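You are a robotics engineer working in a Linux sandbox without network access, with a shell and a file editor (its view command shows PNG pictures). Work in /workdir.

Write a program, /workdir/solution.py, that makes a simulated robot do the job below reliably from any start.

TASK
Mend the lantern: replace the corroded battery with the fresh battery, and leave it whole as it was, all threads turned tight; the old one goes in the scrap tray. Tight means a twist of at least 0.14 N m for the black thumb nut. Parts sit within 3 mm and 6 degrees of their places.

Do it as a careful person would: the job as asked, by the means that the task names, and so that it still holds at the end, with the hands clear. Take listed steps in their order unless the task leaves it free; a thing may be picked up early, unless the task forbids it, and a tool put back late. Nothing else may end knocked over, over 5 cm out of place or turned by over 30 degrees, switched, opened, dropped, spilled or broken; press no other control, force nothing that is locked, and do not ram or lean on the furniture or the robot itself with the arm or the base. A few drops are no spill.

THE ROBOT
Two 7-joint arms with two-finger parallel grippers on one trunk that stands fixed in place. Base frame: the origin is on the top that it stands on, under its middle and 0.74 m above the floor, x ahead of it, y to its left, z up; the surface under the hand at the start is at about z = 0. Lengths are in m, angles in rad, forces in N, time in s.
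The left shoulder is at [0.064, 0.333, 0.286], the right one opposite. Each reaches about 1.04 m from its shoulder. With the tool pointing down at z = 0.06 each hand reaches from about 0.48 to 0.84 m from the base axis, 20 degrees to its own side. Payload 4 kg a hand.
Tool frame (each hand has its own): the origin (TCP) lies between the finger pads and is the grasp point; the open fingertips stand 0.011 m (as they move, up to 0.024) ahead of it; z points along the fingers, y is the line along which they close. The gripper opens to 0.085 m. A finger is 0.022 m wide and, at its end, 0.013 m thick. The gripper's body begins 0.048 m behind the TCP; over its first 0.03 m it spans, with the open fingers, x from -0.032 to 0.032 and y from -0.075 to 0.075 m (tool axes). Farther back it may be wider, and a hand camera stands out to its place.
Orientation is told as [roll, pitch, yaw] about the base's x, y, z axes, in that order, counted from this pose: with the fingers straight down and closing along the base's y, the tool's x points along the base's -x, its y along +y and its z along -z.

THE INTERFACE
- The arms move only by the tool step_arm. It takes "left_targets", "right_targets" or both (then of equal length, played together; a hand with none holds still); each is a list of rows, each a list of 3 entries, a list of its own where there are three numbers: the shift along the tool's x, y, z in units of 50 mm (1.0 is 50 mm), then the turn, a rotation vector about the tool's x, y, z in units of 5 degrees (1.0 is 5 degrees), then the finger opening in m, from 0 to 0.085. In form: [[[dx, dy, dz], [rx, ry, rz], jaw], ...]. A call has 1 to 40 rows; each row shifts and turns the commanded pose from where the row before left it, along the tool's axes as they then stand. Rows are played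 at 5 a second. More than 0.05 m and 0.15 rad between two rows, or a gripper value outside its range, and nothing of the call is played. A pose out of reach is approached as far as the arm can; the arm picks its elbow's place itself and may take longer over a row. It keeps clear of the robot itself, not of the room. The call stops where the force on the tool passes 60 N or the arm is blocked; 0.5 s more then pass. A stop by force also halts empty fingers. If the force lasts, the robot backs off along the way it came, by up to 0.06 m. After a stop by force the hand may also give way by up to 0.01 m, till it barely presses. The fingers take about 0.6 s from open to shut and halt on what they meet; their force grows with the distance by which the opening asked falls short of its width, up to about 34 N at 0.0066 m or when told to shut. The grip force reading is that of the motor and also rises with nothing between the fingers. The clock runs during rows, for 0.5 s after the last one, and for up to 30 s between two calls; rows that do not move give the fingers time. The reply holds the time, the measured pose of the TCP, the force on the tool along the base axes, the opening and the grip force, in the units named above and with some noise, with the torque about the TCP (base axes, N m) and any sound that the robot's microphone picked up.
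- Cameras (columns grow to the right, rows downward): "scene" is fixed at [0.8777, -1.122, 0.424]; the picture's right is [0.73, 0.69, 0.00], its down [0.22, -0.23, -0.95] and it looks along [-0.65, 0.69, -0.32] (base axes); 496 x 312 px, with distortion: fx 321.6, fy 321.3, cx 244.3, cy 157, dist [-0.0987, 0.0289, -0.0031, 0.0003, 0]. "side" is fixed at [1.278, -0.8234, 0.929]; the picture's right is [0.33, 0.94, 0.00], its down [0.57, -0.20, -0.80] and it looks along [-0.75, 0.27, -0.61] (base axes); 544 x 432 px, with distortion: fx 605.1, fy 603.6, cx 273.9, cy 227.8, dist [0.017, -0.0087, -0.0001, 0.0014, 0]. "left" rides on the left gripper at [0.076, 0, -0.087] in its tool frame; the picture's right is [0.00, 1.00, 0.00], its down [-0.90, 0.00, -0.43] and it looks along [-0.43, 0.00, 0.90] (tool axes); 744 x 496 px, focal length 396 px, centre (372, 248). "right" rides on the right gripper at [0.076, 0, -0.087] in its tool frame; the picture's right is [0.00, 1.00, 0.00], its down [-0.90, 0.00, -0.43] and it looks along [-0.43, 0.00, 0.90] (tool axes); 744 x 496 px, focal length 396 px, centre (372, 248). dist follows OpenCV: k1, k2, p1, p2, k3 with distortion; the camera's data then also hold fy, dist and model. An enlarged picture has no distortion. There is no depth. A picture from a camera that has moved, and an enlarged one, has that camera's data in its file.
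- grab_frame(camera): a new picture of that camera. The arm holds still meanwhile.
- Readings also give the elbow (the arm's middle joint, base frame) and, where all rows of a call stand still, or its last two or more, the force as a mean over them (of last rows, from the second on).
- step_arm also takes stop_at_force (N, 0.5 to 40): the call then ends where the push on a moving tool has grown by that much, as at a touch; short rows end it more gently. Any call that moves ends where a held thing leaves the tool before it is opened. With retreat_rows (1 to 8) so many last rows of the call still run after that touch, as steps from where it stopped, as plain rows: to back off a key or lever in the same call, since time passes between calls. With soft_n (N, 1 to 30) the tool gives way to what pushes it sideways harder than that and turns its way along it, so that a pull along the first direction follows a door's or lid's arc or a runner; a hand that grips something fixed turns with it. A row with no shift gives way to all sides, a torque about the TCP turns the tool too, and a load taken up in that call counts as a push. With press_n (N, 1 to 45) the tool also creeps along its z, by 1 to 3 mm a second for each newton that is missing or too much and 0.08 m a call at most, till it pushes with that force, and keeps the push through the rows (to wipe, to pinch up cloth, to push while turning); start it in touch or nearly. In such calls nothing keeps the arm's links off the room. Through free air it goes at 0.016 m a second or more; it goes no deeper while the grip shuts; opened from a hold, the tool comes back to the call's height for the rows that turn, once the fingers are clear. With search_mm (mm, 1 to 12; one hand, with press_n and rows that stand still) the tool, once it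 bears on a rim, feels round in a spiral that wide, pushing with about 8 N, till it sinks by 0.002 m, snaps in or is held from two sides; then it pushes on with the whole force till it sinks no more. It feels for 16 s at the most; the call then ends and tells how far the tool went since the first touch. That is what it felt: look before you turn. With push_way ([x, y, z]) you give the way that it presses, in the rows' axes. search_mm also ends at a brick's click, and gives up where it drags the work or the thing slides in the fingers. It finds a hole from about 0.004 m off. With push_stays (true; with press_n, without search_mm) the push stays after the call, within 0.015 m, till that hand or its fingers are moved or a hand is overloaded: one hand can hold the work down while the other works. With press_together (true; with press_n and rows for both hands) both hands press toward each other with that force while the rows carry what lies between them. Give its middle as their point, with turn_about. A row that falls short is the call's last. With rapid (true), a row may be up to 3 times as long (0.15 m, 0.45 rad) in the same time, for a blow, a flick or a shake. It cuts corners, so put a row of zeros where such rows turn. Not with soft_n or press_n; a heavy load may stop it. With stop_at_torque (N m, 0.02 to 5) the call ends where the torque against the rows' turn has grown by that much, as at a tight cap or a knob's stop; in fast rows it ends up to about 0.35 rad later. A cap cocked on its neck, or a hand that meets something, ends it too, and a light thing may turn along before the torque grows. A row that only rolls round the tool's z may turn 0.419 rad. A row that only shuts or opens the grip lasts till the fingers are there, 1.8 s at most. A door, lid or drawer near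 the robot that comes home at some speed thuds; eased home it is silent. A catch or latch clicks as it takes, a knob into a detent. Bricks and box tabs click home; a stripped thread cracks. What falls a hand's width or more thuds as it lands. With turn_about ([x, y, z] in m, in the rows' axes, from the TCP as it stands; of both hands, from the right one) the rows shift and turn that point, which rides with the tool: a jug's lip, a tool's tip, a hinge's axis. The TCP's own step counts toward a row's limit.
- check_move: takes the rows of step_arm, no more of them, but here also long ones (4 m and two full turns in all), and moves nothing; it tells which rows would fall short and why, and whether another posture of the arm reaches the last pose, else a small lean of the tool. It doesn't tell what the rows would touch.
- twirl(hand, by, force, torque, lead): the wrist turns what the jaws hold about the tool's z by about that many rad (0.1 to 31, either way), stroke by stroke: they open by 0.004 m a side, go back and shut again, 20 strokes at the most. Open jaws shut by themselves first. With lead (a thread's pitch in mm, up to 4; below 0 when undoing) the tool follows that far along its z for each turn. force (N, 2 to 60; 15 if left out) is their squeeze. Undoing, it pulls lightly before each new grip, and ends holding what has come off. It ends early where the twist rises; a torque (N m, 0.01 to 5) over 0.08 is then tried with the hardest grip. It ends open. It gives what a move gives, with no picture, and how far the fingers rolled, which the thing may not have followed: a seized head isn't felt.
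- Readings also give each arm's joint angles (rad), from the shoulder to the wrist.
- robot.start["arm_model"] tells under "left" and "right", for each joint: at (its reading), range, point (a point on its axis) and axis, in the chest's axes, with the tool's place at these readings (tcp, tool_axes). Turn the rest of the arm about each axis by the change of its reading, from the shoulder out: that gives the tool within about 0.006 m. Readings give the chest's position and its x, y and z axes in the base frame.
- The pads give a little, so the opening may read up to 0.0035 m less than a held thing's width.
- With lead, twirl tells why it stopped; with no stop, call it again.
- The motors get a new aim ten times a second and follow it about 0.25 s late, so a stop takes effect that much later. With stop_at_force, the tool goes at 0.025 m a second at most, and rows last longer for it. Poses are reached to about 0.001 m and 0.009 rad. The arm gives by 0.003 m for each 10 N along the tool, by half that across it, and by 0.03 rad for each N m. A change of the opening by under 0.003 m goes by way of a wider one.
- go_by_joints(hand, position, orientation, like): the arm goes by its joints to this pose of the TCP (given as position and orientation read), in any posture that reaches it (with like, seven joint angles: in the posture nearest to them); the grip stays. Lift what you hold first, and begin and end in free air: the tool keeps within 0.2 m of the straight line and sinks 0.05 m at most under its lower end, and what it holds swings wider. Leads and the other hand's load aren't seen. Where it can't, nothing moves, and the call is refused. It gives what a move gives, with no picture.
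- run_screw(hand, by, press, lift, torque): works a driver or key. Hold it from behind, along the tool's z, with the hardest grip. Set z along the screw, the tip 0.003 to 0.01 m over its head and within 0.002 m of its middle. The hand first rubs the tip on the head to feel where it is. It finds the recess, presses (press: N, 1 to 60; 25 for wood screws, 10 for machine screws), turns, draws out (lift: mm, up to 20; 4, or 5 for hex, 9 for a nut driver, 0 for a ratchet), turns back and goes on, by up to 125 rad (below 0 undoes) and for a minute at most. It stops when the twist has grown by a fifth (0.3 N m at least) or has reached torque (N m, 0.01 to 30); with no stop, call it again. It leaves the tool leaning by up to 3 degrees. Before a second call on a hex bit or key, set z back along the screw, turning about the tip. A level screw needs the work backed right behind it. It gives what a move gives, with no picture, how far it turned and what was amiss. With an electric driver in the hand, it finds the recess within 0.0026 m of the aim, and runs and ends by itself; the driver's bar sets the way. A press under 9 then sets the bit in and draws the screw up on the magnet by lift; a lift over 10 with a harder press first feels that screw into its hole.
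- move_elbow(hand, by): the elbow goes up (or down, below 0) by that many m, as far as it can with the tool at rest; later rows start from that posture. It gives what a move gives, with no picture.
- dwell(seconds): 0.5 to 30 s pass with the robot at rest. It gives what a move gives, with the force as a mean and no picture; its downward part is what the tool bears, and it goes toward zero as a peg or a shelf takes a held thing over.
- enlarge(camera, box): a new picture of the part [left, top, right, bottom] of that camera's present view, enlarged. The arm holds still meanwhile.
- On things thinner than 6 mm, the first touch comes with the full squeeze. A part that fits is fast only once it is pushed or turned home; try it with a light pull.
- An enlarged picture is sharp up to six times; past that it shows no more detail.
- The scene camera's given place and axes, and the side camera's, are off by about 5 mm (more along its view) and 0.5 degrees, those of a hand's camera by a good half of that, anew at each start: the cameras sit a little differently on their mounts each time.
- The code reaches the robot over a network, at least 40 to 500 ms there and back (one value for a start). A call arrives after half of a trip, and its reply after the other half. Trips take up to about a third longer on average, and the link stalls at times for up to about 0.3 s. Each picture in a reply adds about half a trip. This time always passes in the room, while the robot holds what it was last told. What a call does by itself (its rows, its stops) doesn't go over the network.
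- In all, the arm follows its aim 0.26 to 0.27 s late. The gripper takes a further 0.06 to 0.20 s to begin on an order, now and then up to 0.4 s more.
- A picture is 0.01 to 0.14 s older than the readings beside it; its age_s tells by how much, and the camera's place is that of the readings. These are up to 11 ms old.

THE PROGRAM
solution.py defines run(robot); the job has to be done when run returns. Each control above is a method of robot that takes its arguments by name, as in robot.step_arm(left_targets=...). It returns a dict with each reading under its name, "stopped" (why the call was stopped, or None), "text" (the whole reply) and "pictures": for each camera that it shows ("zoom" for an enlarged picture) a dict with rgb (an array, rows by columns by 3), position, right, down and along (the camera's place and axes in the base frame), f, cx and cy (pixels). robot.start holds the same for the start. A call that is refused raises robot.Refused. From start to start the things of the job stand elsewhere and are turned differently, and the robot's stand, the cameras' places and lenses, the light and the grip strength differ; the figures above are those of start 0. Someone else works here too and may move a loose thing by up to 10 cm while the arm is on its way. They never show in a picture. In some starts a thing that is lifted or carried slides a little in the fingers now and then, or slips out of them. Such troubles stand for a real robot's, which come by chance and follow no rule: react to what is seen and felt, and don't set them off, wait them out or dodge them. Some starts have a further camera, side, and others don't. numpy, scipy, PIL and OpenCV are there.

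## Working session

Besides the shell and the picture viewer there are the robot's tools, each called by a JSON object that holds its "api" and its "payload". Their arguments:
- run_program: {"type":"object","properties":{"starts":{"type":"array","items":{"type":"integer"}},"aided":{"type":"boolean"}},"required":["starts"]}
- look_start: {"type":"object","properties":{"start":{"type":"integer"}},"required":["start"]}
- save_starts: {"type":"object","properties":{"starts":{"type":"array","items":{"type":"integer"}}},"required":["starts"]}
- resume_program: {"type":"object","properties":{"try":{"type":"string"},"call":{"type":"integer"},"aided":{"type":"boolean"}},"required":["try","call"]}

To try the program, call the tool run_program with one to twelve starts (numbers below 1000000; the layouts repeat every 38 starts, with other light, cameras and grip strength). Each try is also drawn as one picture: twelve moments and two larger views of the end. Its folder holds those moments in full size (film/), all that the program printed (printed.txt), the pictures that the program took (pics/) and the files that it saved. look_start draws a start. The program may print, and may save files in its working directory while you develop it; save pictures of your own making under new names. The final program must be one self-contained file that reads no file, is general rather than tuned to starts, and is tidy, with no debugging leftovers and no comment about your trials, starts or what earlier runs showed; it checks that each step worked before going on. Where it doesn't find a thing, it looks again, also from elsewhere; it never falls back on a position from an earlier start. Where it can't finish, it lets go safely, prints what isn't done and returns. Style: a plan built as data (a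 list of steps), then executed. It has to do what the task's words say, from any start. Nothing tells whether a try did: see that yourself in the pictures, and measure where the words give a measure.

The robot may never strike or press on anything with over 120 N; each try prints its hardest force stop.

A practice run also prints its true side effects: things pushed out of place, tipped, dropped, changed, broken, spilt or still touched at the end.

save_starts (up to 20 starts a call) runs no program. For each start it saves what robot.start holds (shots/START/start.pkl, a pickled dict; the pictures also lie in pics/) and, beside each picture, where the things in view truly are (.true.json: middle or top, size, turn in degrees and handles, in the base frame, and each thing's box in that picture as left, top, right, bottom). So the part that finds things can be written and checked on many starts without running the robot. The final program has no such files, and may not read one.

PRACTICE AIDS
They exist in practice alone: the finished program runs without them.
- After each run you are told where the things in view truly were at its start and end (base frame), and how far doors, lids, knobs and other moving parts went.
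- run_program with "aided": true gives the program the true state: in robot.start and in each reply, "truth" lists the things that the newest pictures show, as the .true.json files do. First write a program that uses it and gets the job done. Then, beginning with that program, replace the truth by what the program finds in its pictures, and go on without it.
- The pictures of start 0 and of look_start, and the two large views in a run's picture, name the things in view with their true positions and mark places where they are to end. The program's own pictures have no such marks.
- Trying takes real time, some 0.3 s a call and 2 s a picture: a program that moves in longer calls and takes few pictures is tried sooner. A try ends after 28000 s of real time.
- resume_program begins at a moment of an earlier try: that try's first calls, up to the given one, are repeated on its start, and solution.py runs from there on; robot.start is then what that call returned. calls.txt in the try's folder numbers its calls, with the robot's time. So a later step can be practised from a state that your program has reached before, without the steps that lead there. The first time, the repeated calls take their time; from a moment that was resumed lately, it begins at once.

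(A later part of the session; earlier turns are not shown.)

{"api": "run_program", "payload": {"starts": [176,177,178,179,180,181,182,183,184,185,186,187]}}

```text
start 176: the program ran to its end; ended at 1882 s after 607 calls; force stops 0; side effects: none; picture: runs/037_start176/film.png
truly, at the start (base frame, m): red lantern body middle [0.182, -0.001, 0.08], turned 38.0 degrees; fresh battery middle [0.122, 0.175, 0.024], turned -90.0 degrees; white lamp deck middle [0.182, -0.001, 0.101], turned 38.0 degrees; clear lantern globe middle [0.182, -0.001, 0.107], turned 38.0 degrees; red lantern hood middle [0.182, -0.001, 0.159], turned 38.0 degrees; black thumb nut middle [0.132, -0.04, 0.161], turned 38.0 degrees; black thumb nut middle [0.233, 0.038, 0.161], turned 38.0 degrees; scrap top [0.254, 0.323, 0.004], turned 88.0 degrees; scrap tray middle [0.254, 0.323, 0.016], turned 88.0 degrees
truly, at the end (base frame, m): red lantern body middle [0.182, -0.007, 0.08], turned 39.0 degrees; fresh battery middle [0.182, -0.006, 0.029], turned 39.0 degrees; white lamp deck middle [0.182, -0.006, 0.101], turned 39.0 degrees; clear lantern globe middle [0.181, -0.006, 0.107], turned 38.0 degrees; red lantern hood middle [0.181, -0.007, 0.159], turned 39.0 degrees; black thumb nut middle [0.132, -0.047, 0.161], turned 171.0 degrees; black thumb nut middle [0.232, 0.033, 0.161], turned -150.0 degrees; corroded battery middle [0.255, 0.322, 0.028], turned -31.0 degrees; scrap top [0.254, 0.323, 0.004], turned 88.0 degrees
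The lantern is mended.

start 177: the program ran to its end; ended at 2263 s after 705 calls; force stops 0; side effects: none; picture: runs/037_start177/film.png
truly, at the start (base frame, m): red lantern body middle [0.132, -0.184, 0.08], turned -67.0 degrees; fresh battery middle [-0.071, -0.186, 0.024], turned 138.0 degrees; white lamp deck middle [0.132, -0.184, 0.101], turned -67.0 degrees; clear lantern globe middle [0.132, -0.184, 0.107], turned -67.0 degrees; red lantern hood middle [0.132, -0.184, 0.159], turned -67.0 degrees; black thumb nut middle [0.107, -0.125, 0.161], turned -67.0 degrees; black thumb nut middle [0.156, -0.243, 0.161], turned -67.0 degrees; scrap top [0.202, -0.414, 0.004], turned -43.0 degrees; leaflet middle [0.343, -0.053, 0.133], turned -32.0 degrees; scrap tray middle [0.202, -0.414, 0.016], turned -43.0 degrees
truly, at the end (base frame, m): red lantern body middle [0.134, -0.185, 0.08], turned -67.0 degrees; fresh battery middle [0.134, -0.185, 0.029], turned -67.0 degrees; white lamp deck middle [0.134, -0.184, 0.101], turned -67.0 degrees; clear lantern globe middle [0.133, -0.185, 0.107], turned -67.0 degrees; red lantern hood middle [0.134, -0.185, 0.159], turned -67.0 degrees; black thumb nut middle [0.11, -0.126, 0.161], turned 99.0 degrees; black thumb nut middle [0.159, -0.244, 0.161], turned 24.0 degrees; corroded battery middle [0.203, -0.412, 0.028], turned 76.0 degrees; scrap top [0.202, -0.414, 0.004], turned -43.0 degrees; leaflet middle [0.343, -0.053, 0.133], turned -32.0 degrees
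To find the things on it: the leaflet is not to be seen.
The lantern is mended.

start 178: the program ran to its end; ended at 2150 s after 639 calls; force stops 0; side effects: none; picture: runs/037_start178/film.png
truly, at the start (base frame, m): red lantern body middle [0.168, 0.067, 0.08], turned 64.0 degrees; fresh battery middle [0.106, 0.534, 0.024], turned -77.0 degrees; white lamp deck middle [0.168, 0.067, 0.101], turned 64.0 degrees; clear lantern globe middle [0.168, 0.067, 0.107], turned 64.0 degrees; red lantern hood middle [0.168, 0.067, 0.159], turned 64.0 degrees; black thumb nut middle [0.141, 0.009, 0.161], turned 64.0 degrees; black thumb nut middle [0.196, 0.124, 0.161], turned 64.0 degrees; scrap top [0.193, 0.303, 0.004], turned -88.0 degrees; scrap tray middle [0.193, 0.303, 0.016], turned -88.0 degrees
truly, at the end (base frame, m): red lantern body middle [0.168, 0.067, 0.08], turned 62.0 degrees; fresh battery middle [0.169, 0.068, 0.029], turned 62.0 degrees; white lamp deck middle [0.168, 0.067, 0.101], turned 62.0 degrees; clear lantern globe middle [0.168, 0.068, 0.107], turned 63.0 degrees; red lantern hood middle [0.168, 0.068, 0.159], turned 62.0 degrees; black thumb nut middle [0.139, 0.01, 0.161], turned 110.0 degrees; black thumb nut middle [0.198, 0.123, 0.161], turned 170.0 degrees; corroded battery middle [0.195, 0.302, 0.028], turned -28.0 degrees; scrap top [0.193, 0.303, 0.004], turned -88.0 degrees
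To put back the hood: stopped (right hand): the held thing left the tool; the commanded pose is now the measured one.
The lantern is mended.

start 179: the program ran to its end; ended at 2013 s after 710 calls; force stops 0; side effects: none; picture: runs/037_start179/film.png
truly, at the start (base frame, m): red lantern body middle [0.18, -0.251, 0.08], turned -57.0 degrees; fresh battery middle [0.245, -0.419, 0.024], turned 87.0 degrees; white lamp deck middle [0.18, -0.251, 0.101], turned -57.0 degrees; clear lantern globe middle [0.18, -0.251, 0.107], turned -57.0 degrees; red lantern hood middle [0.18, -0.251, 0.159], turned -57.0 degrees; black thumb nut middle [0.146, -0.197, 0.161], turned -57.0 degrees; black thumb nut middle [0.215, -0.305, 0.161], turned -57.0 degrees; scrap top [0.398, -0.547, 0.004], turned -61.0 degrees; leaflet middle [0.395, -0.114, 0.133], turned -27.0 degrees; scrap tray middle [0.398, -0.547, 0.016], turned -61.0 degrees
truly, at the end (base frame, m): red lantern body middle [0.18, -0.253, 0.08], turned -59.0 degrees; fresh battery middle [0.179, -0.252, 0.029], turned -60.0 degrees; white lamp deck middle [0.18, -0.253, 0.101], turned -60.0 degrees; clear lantern globe middle [0.179, -0.253, 0.107], turned -59.0 degrees; red lantern hood middle [0.18, -0.253, 0.159], turned -58.0 degrees; black thumb nut middle [0.147, -0.198, 0.161], turned 150.0 degrees; black thumb nut middle [0.213, -0.308, 0.161], turned 54.0 degrees; corroded battery middle [0.398, -0.546, 0.028], turned -1.0 degrees; scrap top [0.398, -0.547, 0.004], turned -61.0 degrees
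To find the things on it: the leaflet is not to be seen.
To screw on the first nut: the first nut is not between the fingers.
To tighten the first nut: the nut does not get tight.
The lantern is mended.

start 180: the program ran to its end; ended at 2026 s after 681 calls; force stops 0; side effects: none; picture: runs/037_start180/film.png
truly, at the start (base frame, m): red lantern body middle [0.25, -0.242, 0.08], turned -40.0 degrees; fresh battery middle [0.424, -0.342, 0.024], turned 53.0 degrees; white lamp deck middle [0.25, -0.242, 0.101], turned -40.0 degrees; clear lantern globe middle [0.25, -0.242, 0.107], turned -40.0 degrees; red lantern hood middle [0.25, -0.242, 0.159], turned -40.0 degrees; black thumb nut middle [0.202, -0.2, 0.161], turned -40.0 degrees; black thumb nut middle [0.299, -0.283, 0.161], turned -40.0 degrees; scrap top [0.336, -0.557, 0.004], turned -35.0 degrees; leaflet middle [0.428, -0.074, 0.133], turned -40.0 degrees; scrap tray middle [0.336, -0.557, 0.016], turned -35.0 degrees
truly, at the end (base frame, m): red lantern body middle [0.252, -0.241, 0.08], turned -40.0 degrees; fresh battery middle [0.252, -0.242, 0.029], turned -40.0 degrees; white lamp deck middle [0.252, -0.242, 0.101], turned -40.0 degrees; clear lantern globe middle [0.252, -0.242, 0.107], turned -40.0 degrees; red lantern hood middle [0.252, -0.242, 0.159], turned -40.0 degrees; black thumb nut middle [0.203, -0.2, 0.161], turned 130.0 degrees; black thumb nut middle [0.3, -0.283, 0.161], turned -25.0 degrees; corroded battery middle [0.337, -0.558, 0.028], turned -95.0 degrees; scrap top [0.336, -0.557, 0.004], turned -35.0 degrees
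The lantern is mended.

start 181: the program ran to its end; ended at 1877 s after 629 calls; force stops 0; side effects: none; picture: runs/037_start181/film.png
truly, at the start (base frame, m): red lantern body middle [0.274, -0.398, 0.08], turned -32.0 degrees; fresh battery middle [0.186, -0.201, 0.024], turned -142.0 degrees; white lamp deck middle [0.274, -0.398, 0.101], turned -32.0 degrees; clear lantern globe middle [0.274, -0.398, 0.107], turned -32.0 degrees; red lantern hood middle [0.274, -0.398, 0.159], turned -32.0 degrees; black thumb nut middle [0.22, -0.364, 0.161], turned -32.0 degrees; black thumb nut middle [0.329, -0.431, 0.161], turned -32.0 degrees; scrap top [0.473, -0.558, 0.004], turned -26.0 degrees; scrap tray middle [0.473, -0.558, 0.016], turned -26.0 degrees; leaflet middle [0.456, -0.193, 0.133], turned -50.0 degrees
truly, at the end (base frame, m): red lantern body middle [0.273, -0.398, 0.08], turned -31.0 degrees; fresh battery middle [0.272, -0.398, 0.029], turned -31.0 degrees; white lamp deck middle [0.273, -0.398, 0.101], turned -31.0 degrees; clear lantern globe middle [0.272, -0.398, 0.107], turned -32.0 degrees; red lantern hood middle [0.272, -0.398, 0.159], turned -31.0 degrees; black thumb nut middle [0.218, -0.365, 0.161], turned -170.0 degrees; black thumb nut middle [0.327, -0.432, 0.161], turned -74.0 degrees; corroded battery middle [0.472, -0.56, 0.028], turned -86.0 degrees; scrap top [0.473, -0.558, 0.004], turned -26.0 degrees
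To screw on the first nut: the first nut is not between the fingers.
To screw on the first nut: the first nut has moved.
The lantern is mended.

start 182: the program ran to its end; ended at 2028 s after 710 calls; force stops 0; side effects: none; picture: runs/037_start182/film.png
truly, at the start (base frame, m): red lantern body middle [0.165, -0.246, 0.08], turned -44.0 degrees; fresh battery middle [0.374, -0.324, 0.024], turned -138.0 degrees; white lamp deck middle [0.165, -0.246, 0.101], turned -44.0 degrees; clear lantern globe middle [0.165, -0.246, 0.107], turned -44.0 degrees; red lantern hood middle [0.165, -0.246, 0.159], turned -44.0 degrees; black thumb nut middle [0.119, -0.202, 0.161], turned -44.0 degrees; black thumb nut middle [0.212, -0.291, 0.161], turned -44.0 degrees; scrap top [0.249, -0.482, 0.004], turned -84.0 degrees; leaflet middle [0.41, -0.073, 0.133], turned -44.0 degrees; scrap tray middle [0.249, -0.482, 0.016], turned -84.0 degrees
truly, at the end (base frame, m): red lantern body middle [0.168, -0.242, 0.08], turned -44.0 degrees; fresh battery middle [0.168, -0.243, 0.029], turned -44.0 degrees; white lamp deck middle [0.167, -0.242, 0.101], turned -44.0 degrees; clear lantern globe middle [0.168, -0.242, 0.107], turned -44.0 degrees; red lantern hood middle [0.169, -0.242, 0.159], turned -44.0 degrees; black thumb nut middle [0.122, -0.198, 0.161], turned 121.0 degrees; black thumb nut middle [0.214, -0.286, 0.161], turned -29.0 degrees; corroded battery middle [0.25, -0.482, 0.028], turned 36.0 degrees; scrap top [0.249, -0.482, 0.004], turned -84.0 degrees
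The lantern is mended.

start 183: the program ran to its end; ended at 1876 s after 608 calls; force stops 0; side effects: none; picture: runs/037_start183/film.png
truly, at the start (base frame, m): red lantern body middle [0.165, -0.24, 0.08], turned -61.0 degrees; fresh battery middle [0.347, -0.331, 0.024], turned -128.0 degrees; white lamp deck middle [0.165, -0.24, 0.101], turned -61.0 degrees; clear lantern globe middle [0.165, -0.24, 0.107], turned -61.0 degrees; red lantern hood middle [0.165, -0.24, 0.159], turned -61.0 degrees; black thumb nut middle [0.134, -0.184, 0.161], turned -61.0 degrees; black thumb nut middle [0.196, -0.296, 0.161], turned -61.0 degrees; scrap top [0.321, -0.551, 0.004], turned -59.0 degrees; leaflet middle [0.302, 0.069, 0.133], turned -38.0 degrees; scrap tray middle [0.321, -0.551, 0.016], turned -59.0 degrees
truly, at the end (base frame, m): red lantern body middle [0.169, -0.243, 0.08], turned -61.0 degrees; fresh battery middle [0.168, -0.244, 0.029], turned -61.0 degrees; white lamp deck middle [0.169, -0.243, 0.101], turned -61.0 degrees; clear lantern globe middle [0.169, -0.242, 0.107], turned -64.0 degrees; red lantern hood middle [0.168, -0.243, 0.159], turned -61.0 degrees; black thumb nut middle [0.138, -0.187, 0.161], turned 142.0 degrees; black thumb nut middle [0.199, -0.299, 0.161], turned 33.0 degrees; corroded battery middle [0.322, -0.551, 0.028], turned 2.0 degrees; scrap top [0.321, -0.551, 0.004], turned -59.0 degrees; leaflet middle [0.302, 0.069, 0.133], turned -38.0 degrees
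To find the things on it: the fresh battery is not to be seen.
The lantern is mended.

start 184: the program ran to its end; ended at 2061 s after 712 calls; force stops 0; side effects: none; picture: runs/037_start184/film.png
truly, at the start (base frame, m): red lantern body middle [0.149, -0.132, 0.08], turned 127.0 degrees; fresh battery middle [0.025, 0.098, 0.024], turned -4.0 degrees; white lamp deck middle [0.149, -0.132, 0.101], turned 127.0 degrees; clear lantern globe middle [0.149, -0.132, 0.107], turned 127.0 degrees; red lantern hood middle [0.149, -0.132, 0.159], turned 127.0 degrees; black thumb nut middle [0.187, -0.183, 0.161], turned 127.0 degrees; black thumb nut middle [0.11, -0.08, 0.161], turned 127.0 degrees; scrap top [0.218, 0.069, 0.004], turned 92.0 degrees
truly, at the end (base frame, m): red lantern body middle [0.149, -0.13, 0.08], turned 127.0 degrees; fresh battery middle [0.15, -0.13, 0.029], turned 126.0 degrees; white lamp deck middle [0.149, -0.13, 0.101], turned 127.0 degrees; clear lantern globe middle [0.149, -0.13, 0.107], turned 127.0 degrees; red lantern hood middle [0.149, -0.13, 0.159], turned 127.0 degrees; black thumb nut middle [0.188, -0.181, 0.161], turned -13.0 degrees; black thumb nut middle [0.111, -0.078, 0.161], turned -57.0 degrees; corroded battery middle [0.218, 0.069, 0.028], turned 151.0 degrees; scrap top [0.218, 0.069, 0.004], turned 92.0 degrees
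The lantern is mended.

start 185: the program ran to its end; ended at 2115 s after 663 calls; force stops 0; side effects: none; picture: runs/037_start185/film.png
truly, at the start (base frame, m): red lantern body middle [0.199, -0.312, 0.08], turned 113.0 degrees; fresh battery middle [-0.019, -0.208, 0.024], turned 161.0 degrees; white lamp deck middle [0.199, -0.312, 0.101], turned 113.0 degrees; clear lantern globe middle [0.199, -0.312, 0.107], turned 113.0 degrees; red lantern hood middle [0.199, -0.312, 0.159], turned 113.0 degrees; black thumb nut middle [0.223, -0.371, 0.161], turned 113.0 degrees; black thumb nut middle [0.174, -0.253, 0.161], turned 113.0 degrees; scrap top [0.205, 0.136, 0.004], turned 89.0 degrees; scrap tray middle [0.205, 0.136, 0.016], turned 89.0 degrees
truly, at the end (base frame, m): red lantern body middle [0.201, -0.312, 0.08], turned 112.0 degrees; fresh battery middle [0.201, -0.313, 0.029], turned 113.0 degrees; white lamp deck middle [0.201, -0.313, 0.101], turned 112.0 degrees; clear lantern globe middle [0.202, -0.313, 0.107], turned 113.0 degrees; red lantern hood middle [0.202, -0.313, 0.159], turned 113.0 degrees; black thumb nut middle [0.225, -0.371, 0.161], turned 130.0 degrees; black thumb nut middle [0.177, -0.253, 0.161], turned -79.0 degrees; corroded battery middle [0.204, 0.137, 0.028], turned 149.0 degrees; scrap top [0.205, 0.136, 0.004], turned 89.0 degrees
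To take off the hood: stopped (left hand): the held thing left the tool; the commanded pose is now the measured one.
To take off the hood: stopped (left hand): the held thing left the tool; the commanded pose is now the measured one.
To put in the fresh battery: stopped in row 11 (left hand): the held thing left the tool; the commanded pose is now the measured one.
The lantern is mended.

start 186: the program ran to its end; ended at 2285 s after 783 calls; force stops 0; side effects: none; picture: runs/037_start186/film.png
truly, at the start (base frame, m): red lantern body middle [0.071, 0.156, 0.08], turned 60.0 degrees; fresh battery middle [-0.011, 0.591, 0.024], turned -94.0 degrees; white lamp deck middle [0.071, 0.156, 0.101], turned 60.0 degrees; clear lantern globe middle [0.071, 0.156, 0.107], turned 60.0 degrees; red lantern hood middle [0.071, 0.156, 0.159], turned 60.0 degrees; black thumb nut middle [0.039, 0.101, 0.161], turned 60.0 degrees; black thumb nut middle [0.104, 0.211, 0.161], turned 60.0 degrees; scrap top [0.14, 0.553, 0.004], turned 83.0 degrees; scrap tray middle [0.14, 0.553, 0.016], turned 83.0 degrees
truly, at the end (base frame, m): red lantern body middle [0.067, 0.155, 0.08], turned 60.0 degrees; fresh battery middle [0.067, 0.155, 0.029], turned 59.0 degrees; yellow hold-down bar middle [0.051, 0.127, 0.059], turned 60.0 degrees; white lamp deck middle [0.067, 0.155, 0.101], turned 60.0 degrees; clear lantern globe middle [0.067, 0.156, 0.107], turned 65.0 degrees; red lantern hood middle [0.067, 0.156, 0.159], turned 60.0 degrees; black thumb nut middle [0.034, 0.1, 0.161], turned -52.0 degrees; corroded battery middle [0.139, 0.554, 0.028], turned -97.0 degrees; scrap top [0.14, 0.553, 0.004], turned 83.0 degrees; scrap tray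 middle [0.14, 0.553, 0.016], turned 83.0 degrees
The lantern is mended.

start 187: the program ran to its end; ended at 1838 s after 599 calls; force stops 0; side effects: none; picture: runs/037_start187/film.png
truly, at the start (base frame, m): red lantern body middle [0.224, -0.252, 0.08], turned -71.0 degrees; fresh battery middle [0.433, -0.453, 0.024], turned -44.0 degrees; white lamp deck middle [0.224, -0.252, 0.101], turned -71.0 degrees; clear lantern globe middle [0.224, -0.252, 0.107], turned -71.0 degrees; red lantern hood middle [0.224, -0.252, 0.159], turned -71.0 degrees; black thumb nut middle [0.203, -0.192, 0.161], turned -71.0 degrees; black thumb nut middle [0.245, -0.313, 0.161], turned -71.0 degrees; scrap top [0.345, -0.566, 0.004], turned -28.0 degrees; leaflet middle [0.409, -0.015, 0.133], turned -32.0 degrees; scrap tray middle [0.345, -0.566, 0.016], turned -28.0 degrees
truly, at the end (base frame, m): red lantern body middle [0.226, -0.248, 0.08], turned -72.0 degrees; white lamp deck middle [0.226, -0.249, 0.101], turned -72.0 degrees; clear lantern globe middle [0.226, -0.249, 0.107], turned -78.0 degrees; red lantern hood middle [0.226, -0.248, 0.159], turned -72.0 degrees; black thumb nut middle [0.206, -0.188, 0.161], turned 73.0 degrees; black thumb nut middle [0.246, -0.309, 0.161], turned 75.0 degrees; corroded battery middle [0.345, -0.567, 0.028], turned -88.0 degrees; scrap top [0.345, -0.566, 0.004], turned -28.0 degrees; leaflet middle [0.409, -0.015, 0.133], turned -32.0 degrees
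The lantern is mended.
```

View /workdir/runs/037_start186/film.png

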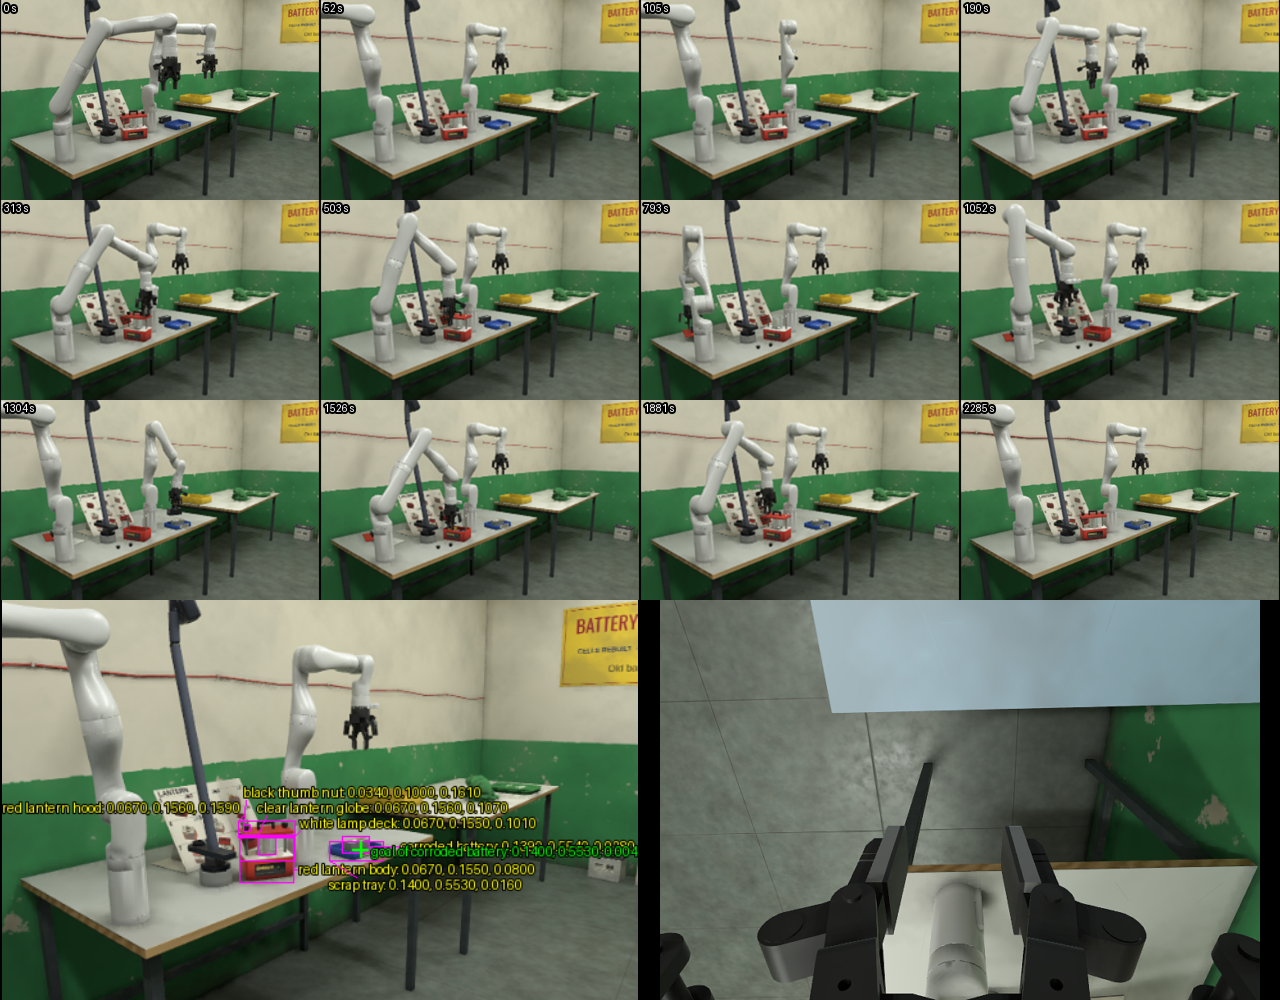

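View /workdir/runs/037_start187/film.png

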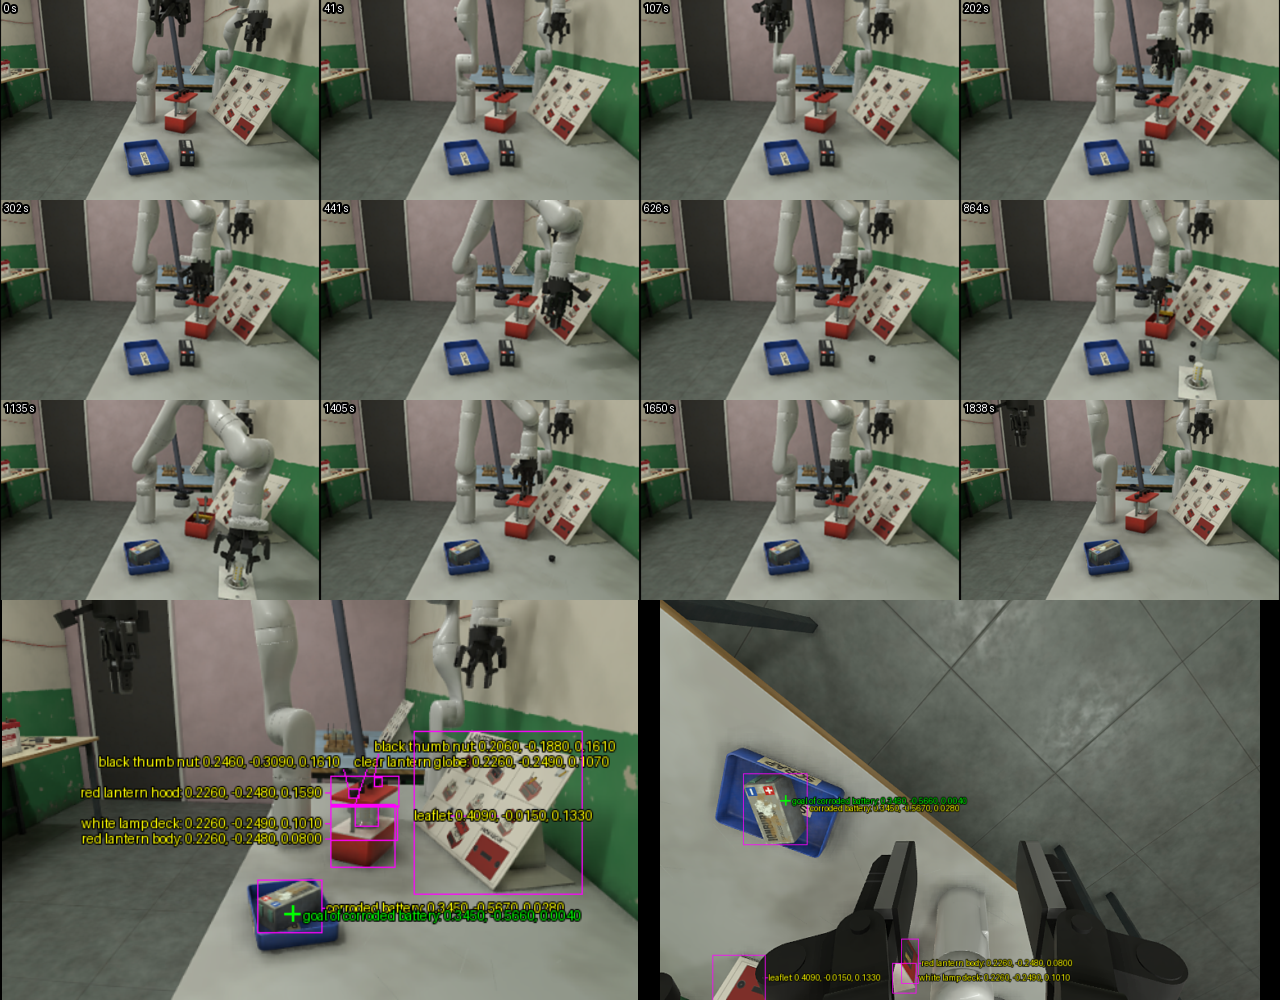

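View /workdir/runs/037_start179/film.png

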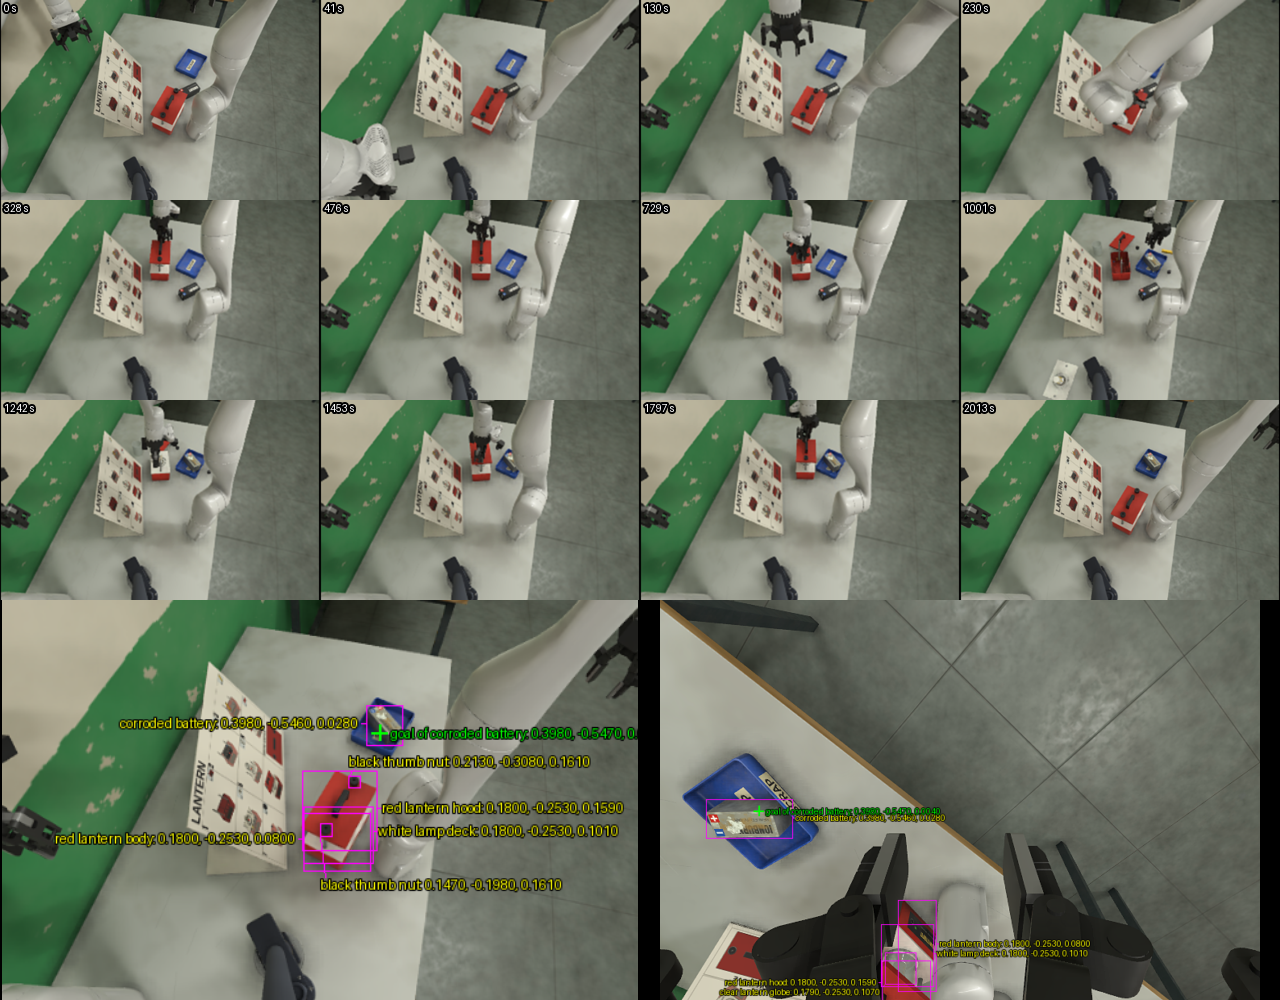

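```bash
cd /workdir; ls runs/037_start179/film; tail -150 runs/037_start179/calls.txt | tr '\n' ';' | cut -c1-5000; echo; ls runs/037_start179/pics | grep png | tail -32 | tr '\n' ' '; echo; ls runs/037_start186/pics | grep png | tail -12 | tr '\n' ' '
```

```text
00_0s.png
01_41s.png
02_130s.png
03_230s.png
04_328s.png
05_476s.png
06_729s.png
07_1001s.png
08_1242s.png
09_1453s.png
10_1797s.png
11_2013s.png
561 1584.4 s step_arm;562 1586.6 s step_arm;563 1586.7 s grab_frame;564 1588.2 s step_arm;565 1591.6 s step_arm;566 1591.6 s grab_frame;567 1597.0 s go_by_joints;568 1597.1 s grab_frame;569 1601.7 s step_arm;570 1601.8 s grab_frame;571 1605.1 s step_arm;572 1606.0 s step_arm;573 1607.0 s step_arm;574 1608.0 s step_arm;575 1609.0 s step_arm;576 1610.0 s step_arm;577 1611.0 s step_arm;578 1612.0 s step_arm;579 1613.0 s step_arm;580 1614.0 s step_arm;581 1616.6 s step_arm;582 1619.2 s step_arm;583 1636.0 s step_arm;584 1643.2 s step_arm;585 1644.5 s step_arm;586 1645.9 s step_arm;587 1653.5 s step_arm;588 1662.1 s step_arm;589 1669.9 s step_arm;590 1678.6 s step_arm;591 1682.2 s step_arm;592 1682.3 s grab_frame;593 1694.7 s go_by_joints;594 1694.8 s grab_frame;595 1696.3 s step_arm;596 1700.1 s step_arm;597 1700.2 s grab_frame;598 1701.6 s step_arm;599 1703.6 s step_arm;600 1703.6 s grab_frame;601 1705.1 s step_arm;602 1706.5 s step_arm;603 1707.5 s step_arm;604 1714.3 s step_arm;605 1715.9 s step_arm;606 1720.1 s step_arm;607 1723.4 s step_arm;608 1725.0 s step_arm;609 1726.3 s step_arm;610 1727.3 s step_arm;611 1734.1 s step_arm;612 1735.7 s step_arm;613 1739.9 s step_arm;614 1744.4 s step_arm;615 1746.6 s step_arm;616 1747.8 s step_arm;617 1748.8 s step_arm;618 1755.6 s step_arm;619 1757.4 s step_arm;620 1761.6 s step_arm;621 1765.0 s step_arm;622 1766.8 s step_arm;623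 1768.2 s step_arm;624 1769.2 s step_arm;625 1776.0 s step_arm;626 1777.6 s step_arm;627 1782.0 s step_arm;628 1791.2 s step_arm;629 1796.6 s step_arm;630 1798.0 s step_arm;631 1799.0 s step_arm;632 1805.8 s step_arm;633 1807.6 s step_arm;634 1812.4 s step_arm;635 1820.4 s step_arm;636 1828.0 s step_arm;637 1836.3 s step_arm;638 1844.2 s step_arm;639 1851.8 s step_arm;640 1860.8 s step_arm;641 1868.3 s step_arm;642 1876.3 s step_arm;643 1878.1 s step_arm;644 1880.1 s step_arm;645 1881.5 s step_arm;646 1882.5 s step_arm;647 1887.9 s step_arm;648 1889.1 s step_arm;649 1892.7 s step_arm;650 1894.1 s go_by_joints;651 1894.2 s grab_frame;652 1895.6 s step_arm;653 1899.4 s step_arm;654 1899.4 s grab_frame;655 1901.9 s step_arm;656 1902.0 s grab_frame;657 1904.9 s step_arm;658 1906.3 s step_arm;659 1907.3 s step_arm;660 1909.4 s step_arm;661 1910.6 s step_arm;662 1912.0 s step_arm;663 1913.0 s step_arm;664 1914.0 s step_arm;665 1915.2 s step_arm;666 1918.0 s step_arm;667 1919.7 s go_by_joints;668 1919.8 s grab_frame;669 1921.2 s step_arm;670 1925.0 s step_arm;671 1925.1 s grab_frame;672 1926.5 s step_arm;673 1928.5 s step_arm;674 1928.6 s grab_frame;675 1930.2 s step_arm;676 1931.2 s step_arm;677 1932.6 s step_arm;678 1933.6 s step_arm;679 1938.7 s step_arm;680 1939.8 s step_arm;681 1941.2 s step_arm;682 1942.4 s step_arm;683 1943.4 s step_arm;684 1944.6 s step_arm;685 1947.4 s step_arm;686 1950.9 s go_by_joints;687 1951.0 s grab_frame;688 1962.0 s go_by_joints;689 1962.1 s grab_frame;690 1963.6 s step_arm;691 1967.0 s step_arm;692 1967.1 s grab_frame;693 1970.4 s step_arm;694 1972.8 s step_arm;695 1972.9 s grab_frame;696 1974.2 s step_arm;697 1975.6 s step_arm;698 1976.8 s step_arm;699 1976.9 s grab_frame;700 1985.4 s step_arm;701 1992.8 s step_arm;702 1993.7 s step_arm;703 1996.1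 s step_arm;704 1997.5 s step_arm;705 2000.1 s step_arm;706 2002.3 s step_arm;707 2004.7 s go_by_joints;708 2004.8 s grab_frame;709 2009.0 s go_by_joints;710 2012.8 s go_by_joints;

555_right.png 557_right.png 559_right.png 562_right.png 565_right.png 568_right.png 572_right.png 574_right.png 605_right.png 607_right.png 609_right.png 612_right.png 616_right.png 619_right.png 621_right.png 623_right.png 646_right.png 648_right.png 651_right.png 654_right.png 708_right.png 711_right.png 713_right.png 725_right.png 728_right.png 731_right.png 744_right.png 746_right.png 749_right.png 752_right.png 756_right.png 766_right.png 
787_right.png 790_right.png 794_right.png 806_right.png 809_right.png 812_right.png 824_right.png 826_right.png 829_right.png 831_right.png 835_right.png 844_right.png 
```

```bash
cd /workdir; python - <<'EOF'
import cv2,glob,numpy as np
fs=['runs/037_start179/pics/%03d_right.png'%k for k in (572,574,605,607,609,612,616,619,621,623,646,654,713,766)]+['runs/037_start186/pics/%03d_right.png'%k for k in (824,844)]
ims=[]
for f in fs:
    im=cv2.resize(cv2.imread(f),(372,248),interpolation=cv2.INTER_AREA); cv2.putText(im,f[14:17]+' '+f[-13:-10],(4,16),0,0.55,(0,255,255),2); ims.append(im)
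cv2.imwrite('pics/t.png',np.vstack([np.hstack(ims[i:i+4]) for i in range(0,16,4)]))
EOF
sed -n 505,561p runs/037_start179/calls.txt | tr '\n' ';'
```

```text
505 1341.1 s grab_frame;506 1348.0 s go_by_joints;507 1348.0 s grab_frame;508 1353.8 s go_by_joints;509 1353.9 s grab_frame;510 1355.7 s step_arm;511 1360.3 s step_arm;512 1360.4 s grab_frame;513 1361.5 s step_arm;514 1363.7 s step_arm;515 1363.8 s grab_frame;516 1365.4 s step_arm;517 1368.8 s step_arm;518 1368.9 s grab_frame;519 1377.8 s go_by_joints;520 1382.4 s go_by_joints;521 1382.5 s grab_frame;522 1387.1 s step_arm;523 1387.2 s grab_frame;524 1390.7 s step_arm;525 1391.7 s step_arm;526 1394.3 s step_arm;527 1396.9 s step_arm;528 1413.7 s step_arm;529 1420.9 s step_arm;530 1422.3 s step_arm;531 1429.9 s step_arm;532 1437.5 s step_arm;533 1445.7 s step_arm;534 1453.4 s step_arm;535 1461.6 s step_arm;536 1470.0 s step_arm;537 1478.8 s step_arm;538 1486.8 s step_arm;539 1494.8 s step_arm;540 1503.1 s step_arm;541 1512.3 s step_arm;542 1520.0 s step_arm;543 1528.0 s step_arm;544 1536.5 s step_arm;545 1544.5 s step_arm;546 1552.1 s step_arm;547 1561.0 s step_arm;548 1562.5 s step_arm;549 1563.7 s step_arm;550 1566.3 s step_arm;551 1568.3 s step_arm;552 1568.4 s grab_frame;553 1570.9 s go_by_joints;554 1571.0 s grab_frame;555 1576.5 s go_by_joints;556 1576.6 s grab_frame;557 1577.6 s step_arm;558 1582.2 s step_arm;559 1582.3 s grab_frame;560 1583.4 s step_arm;561 1584.4 s step_arm;
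```

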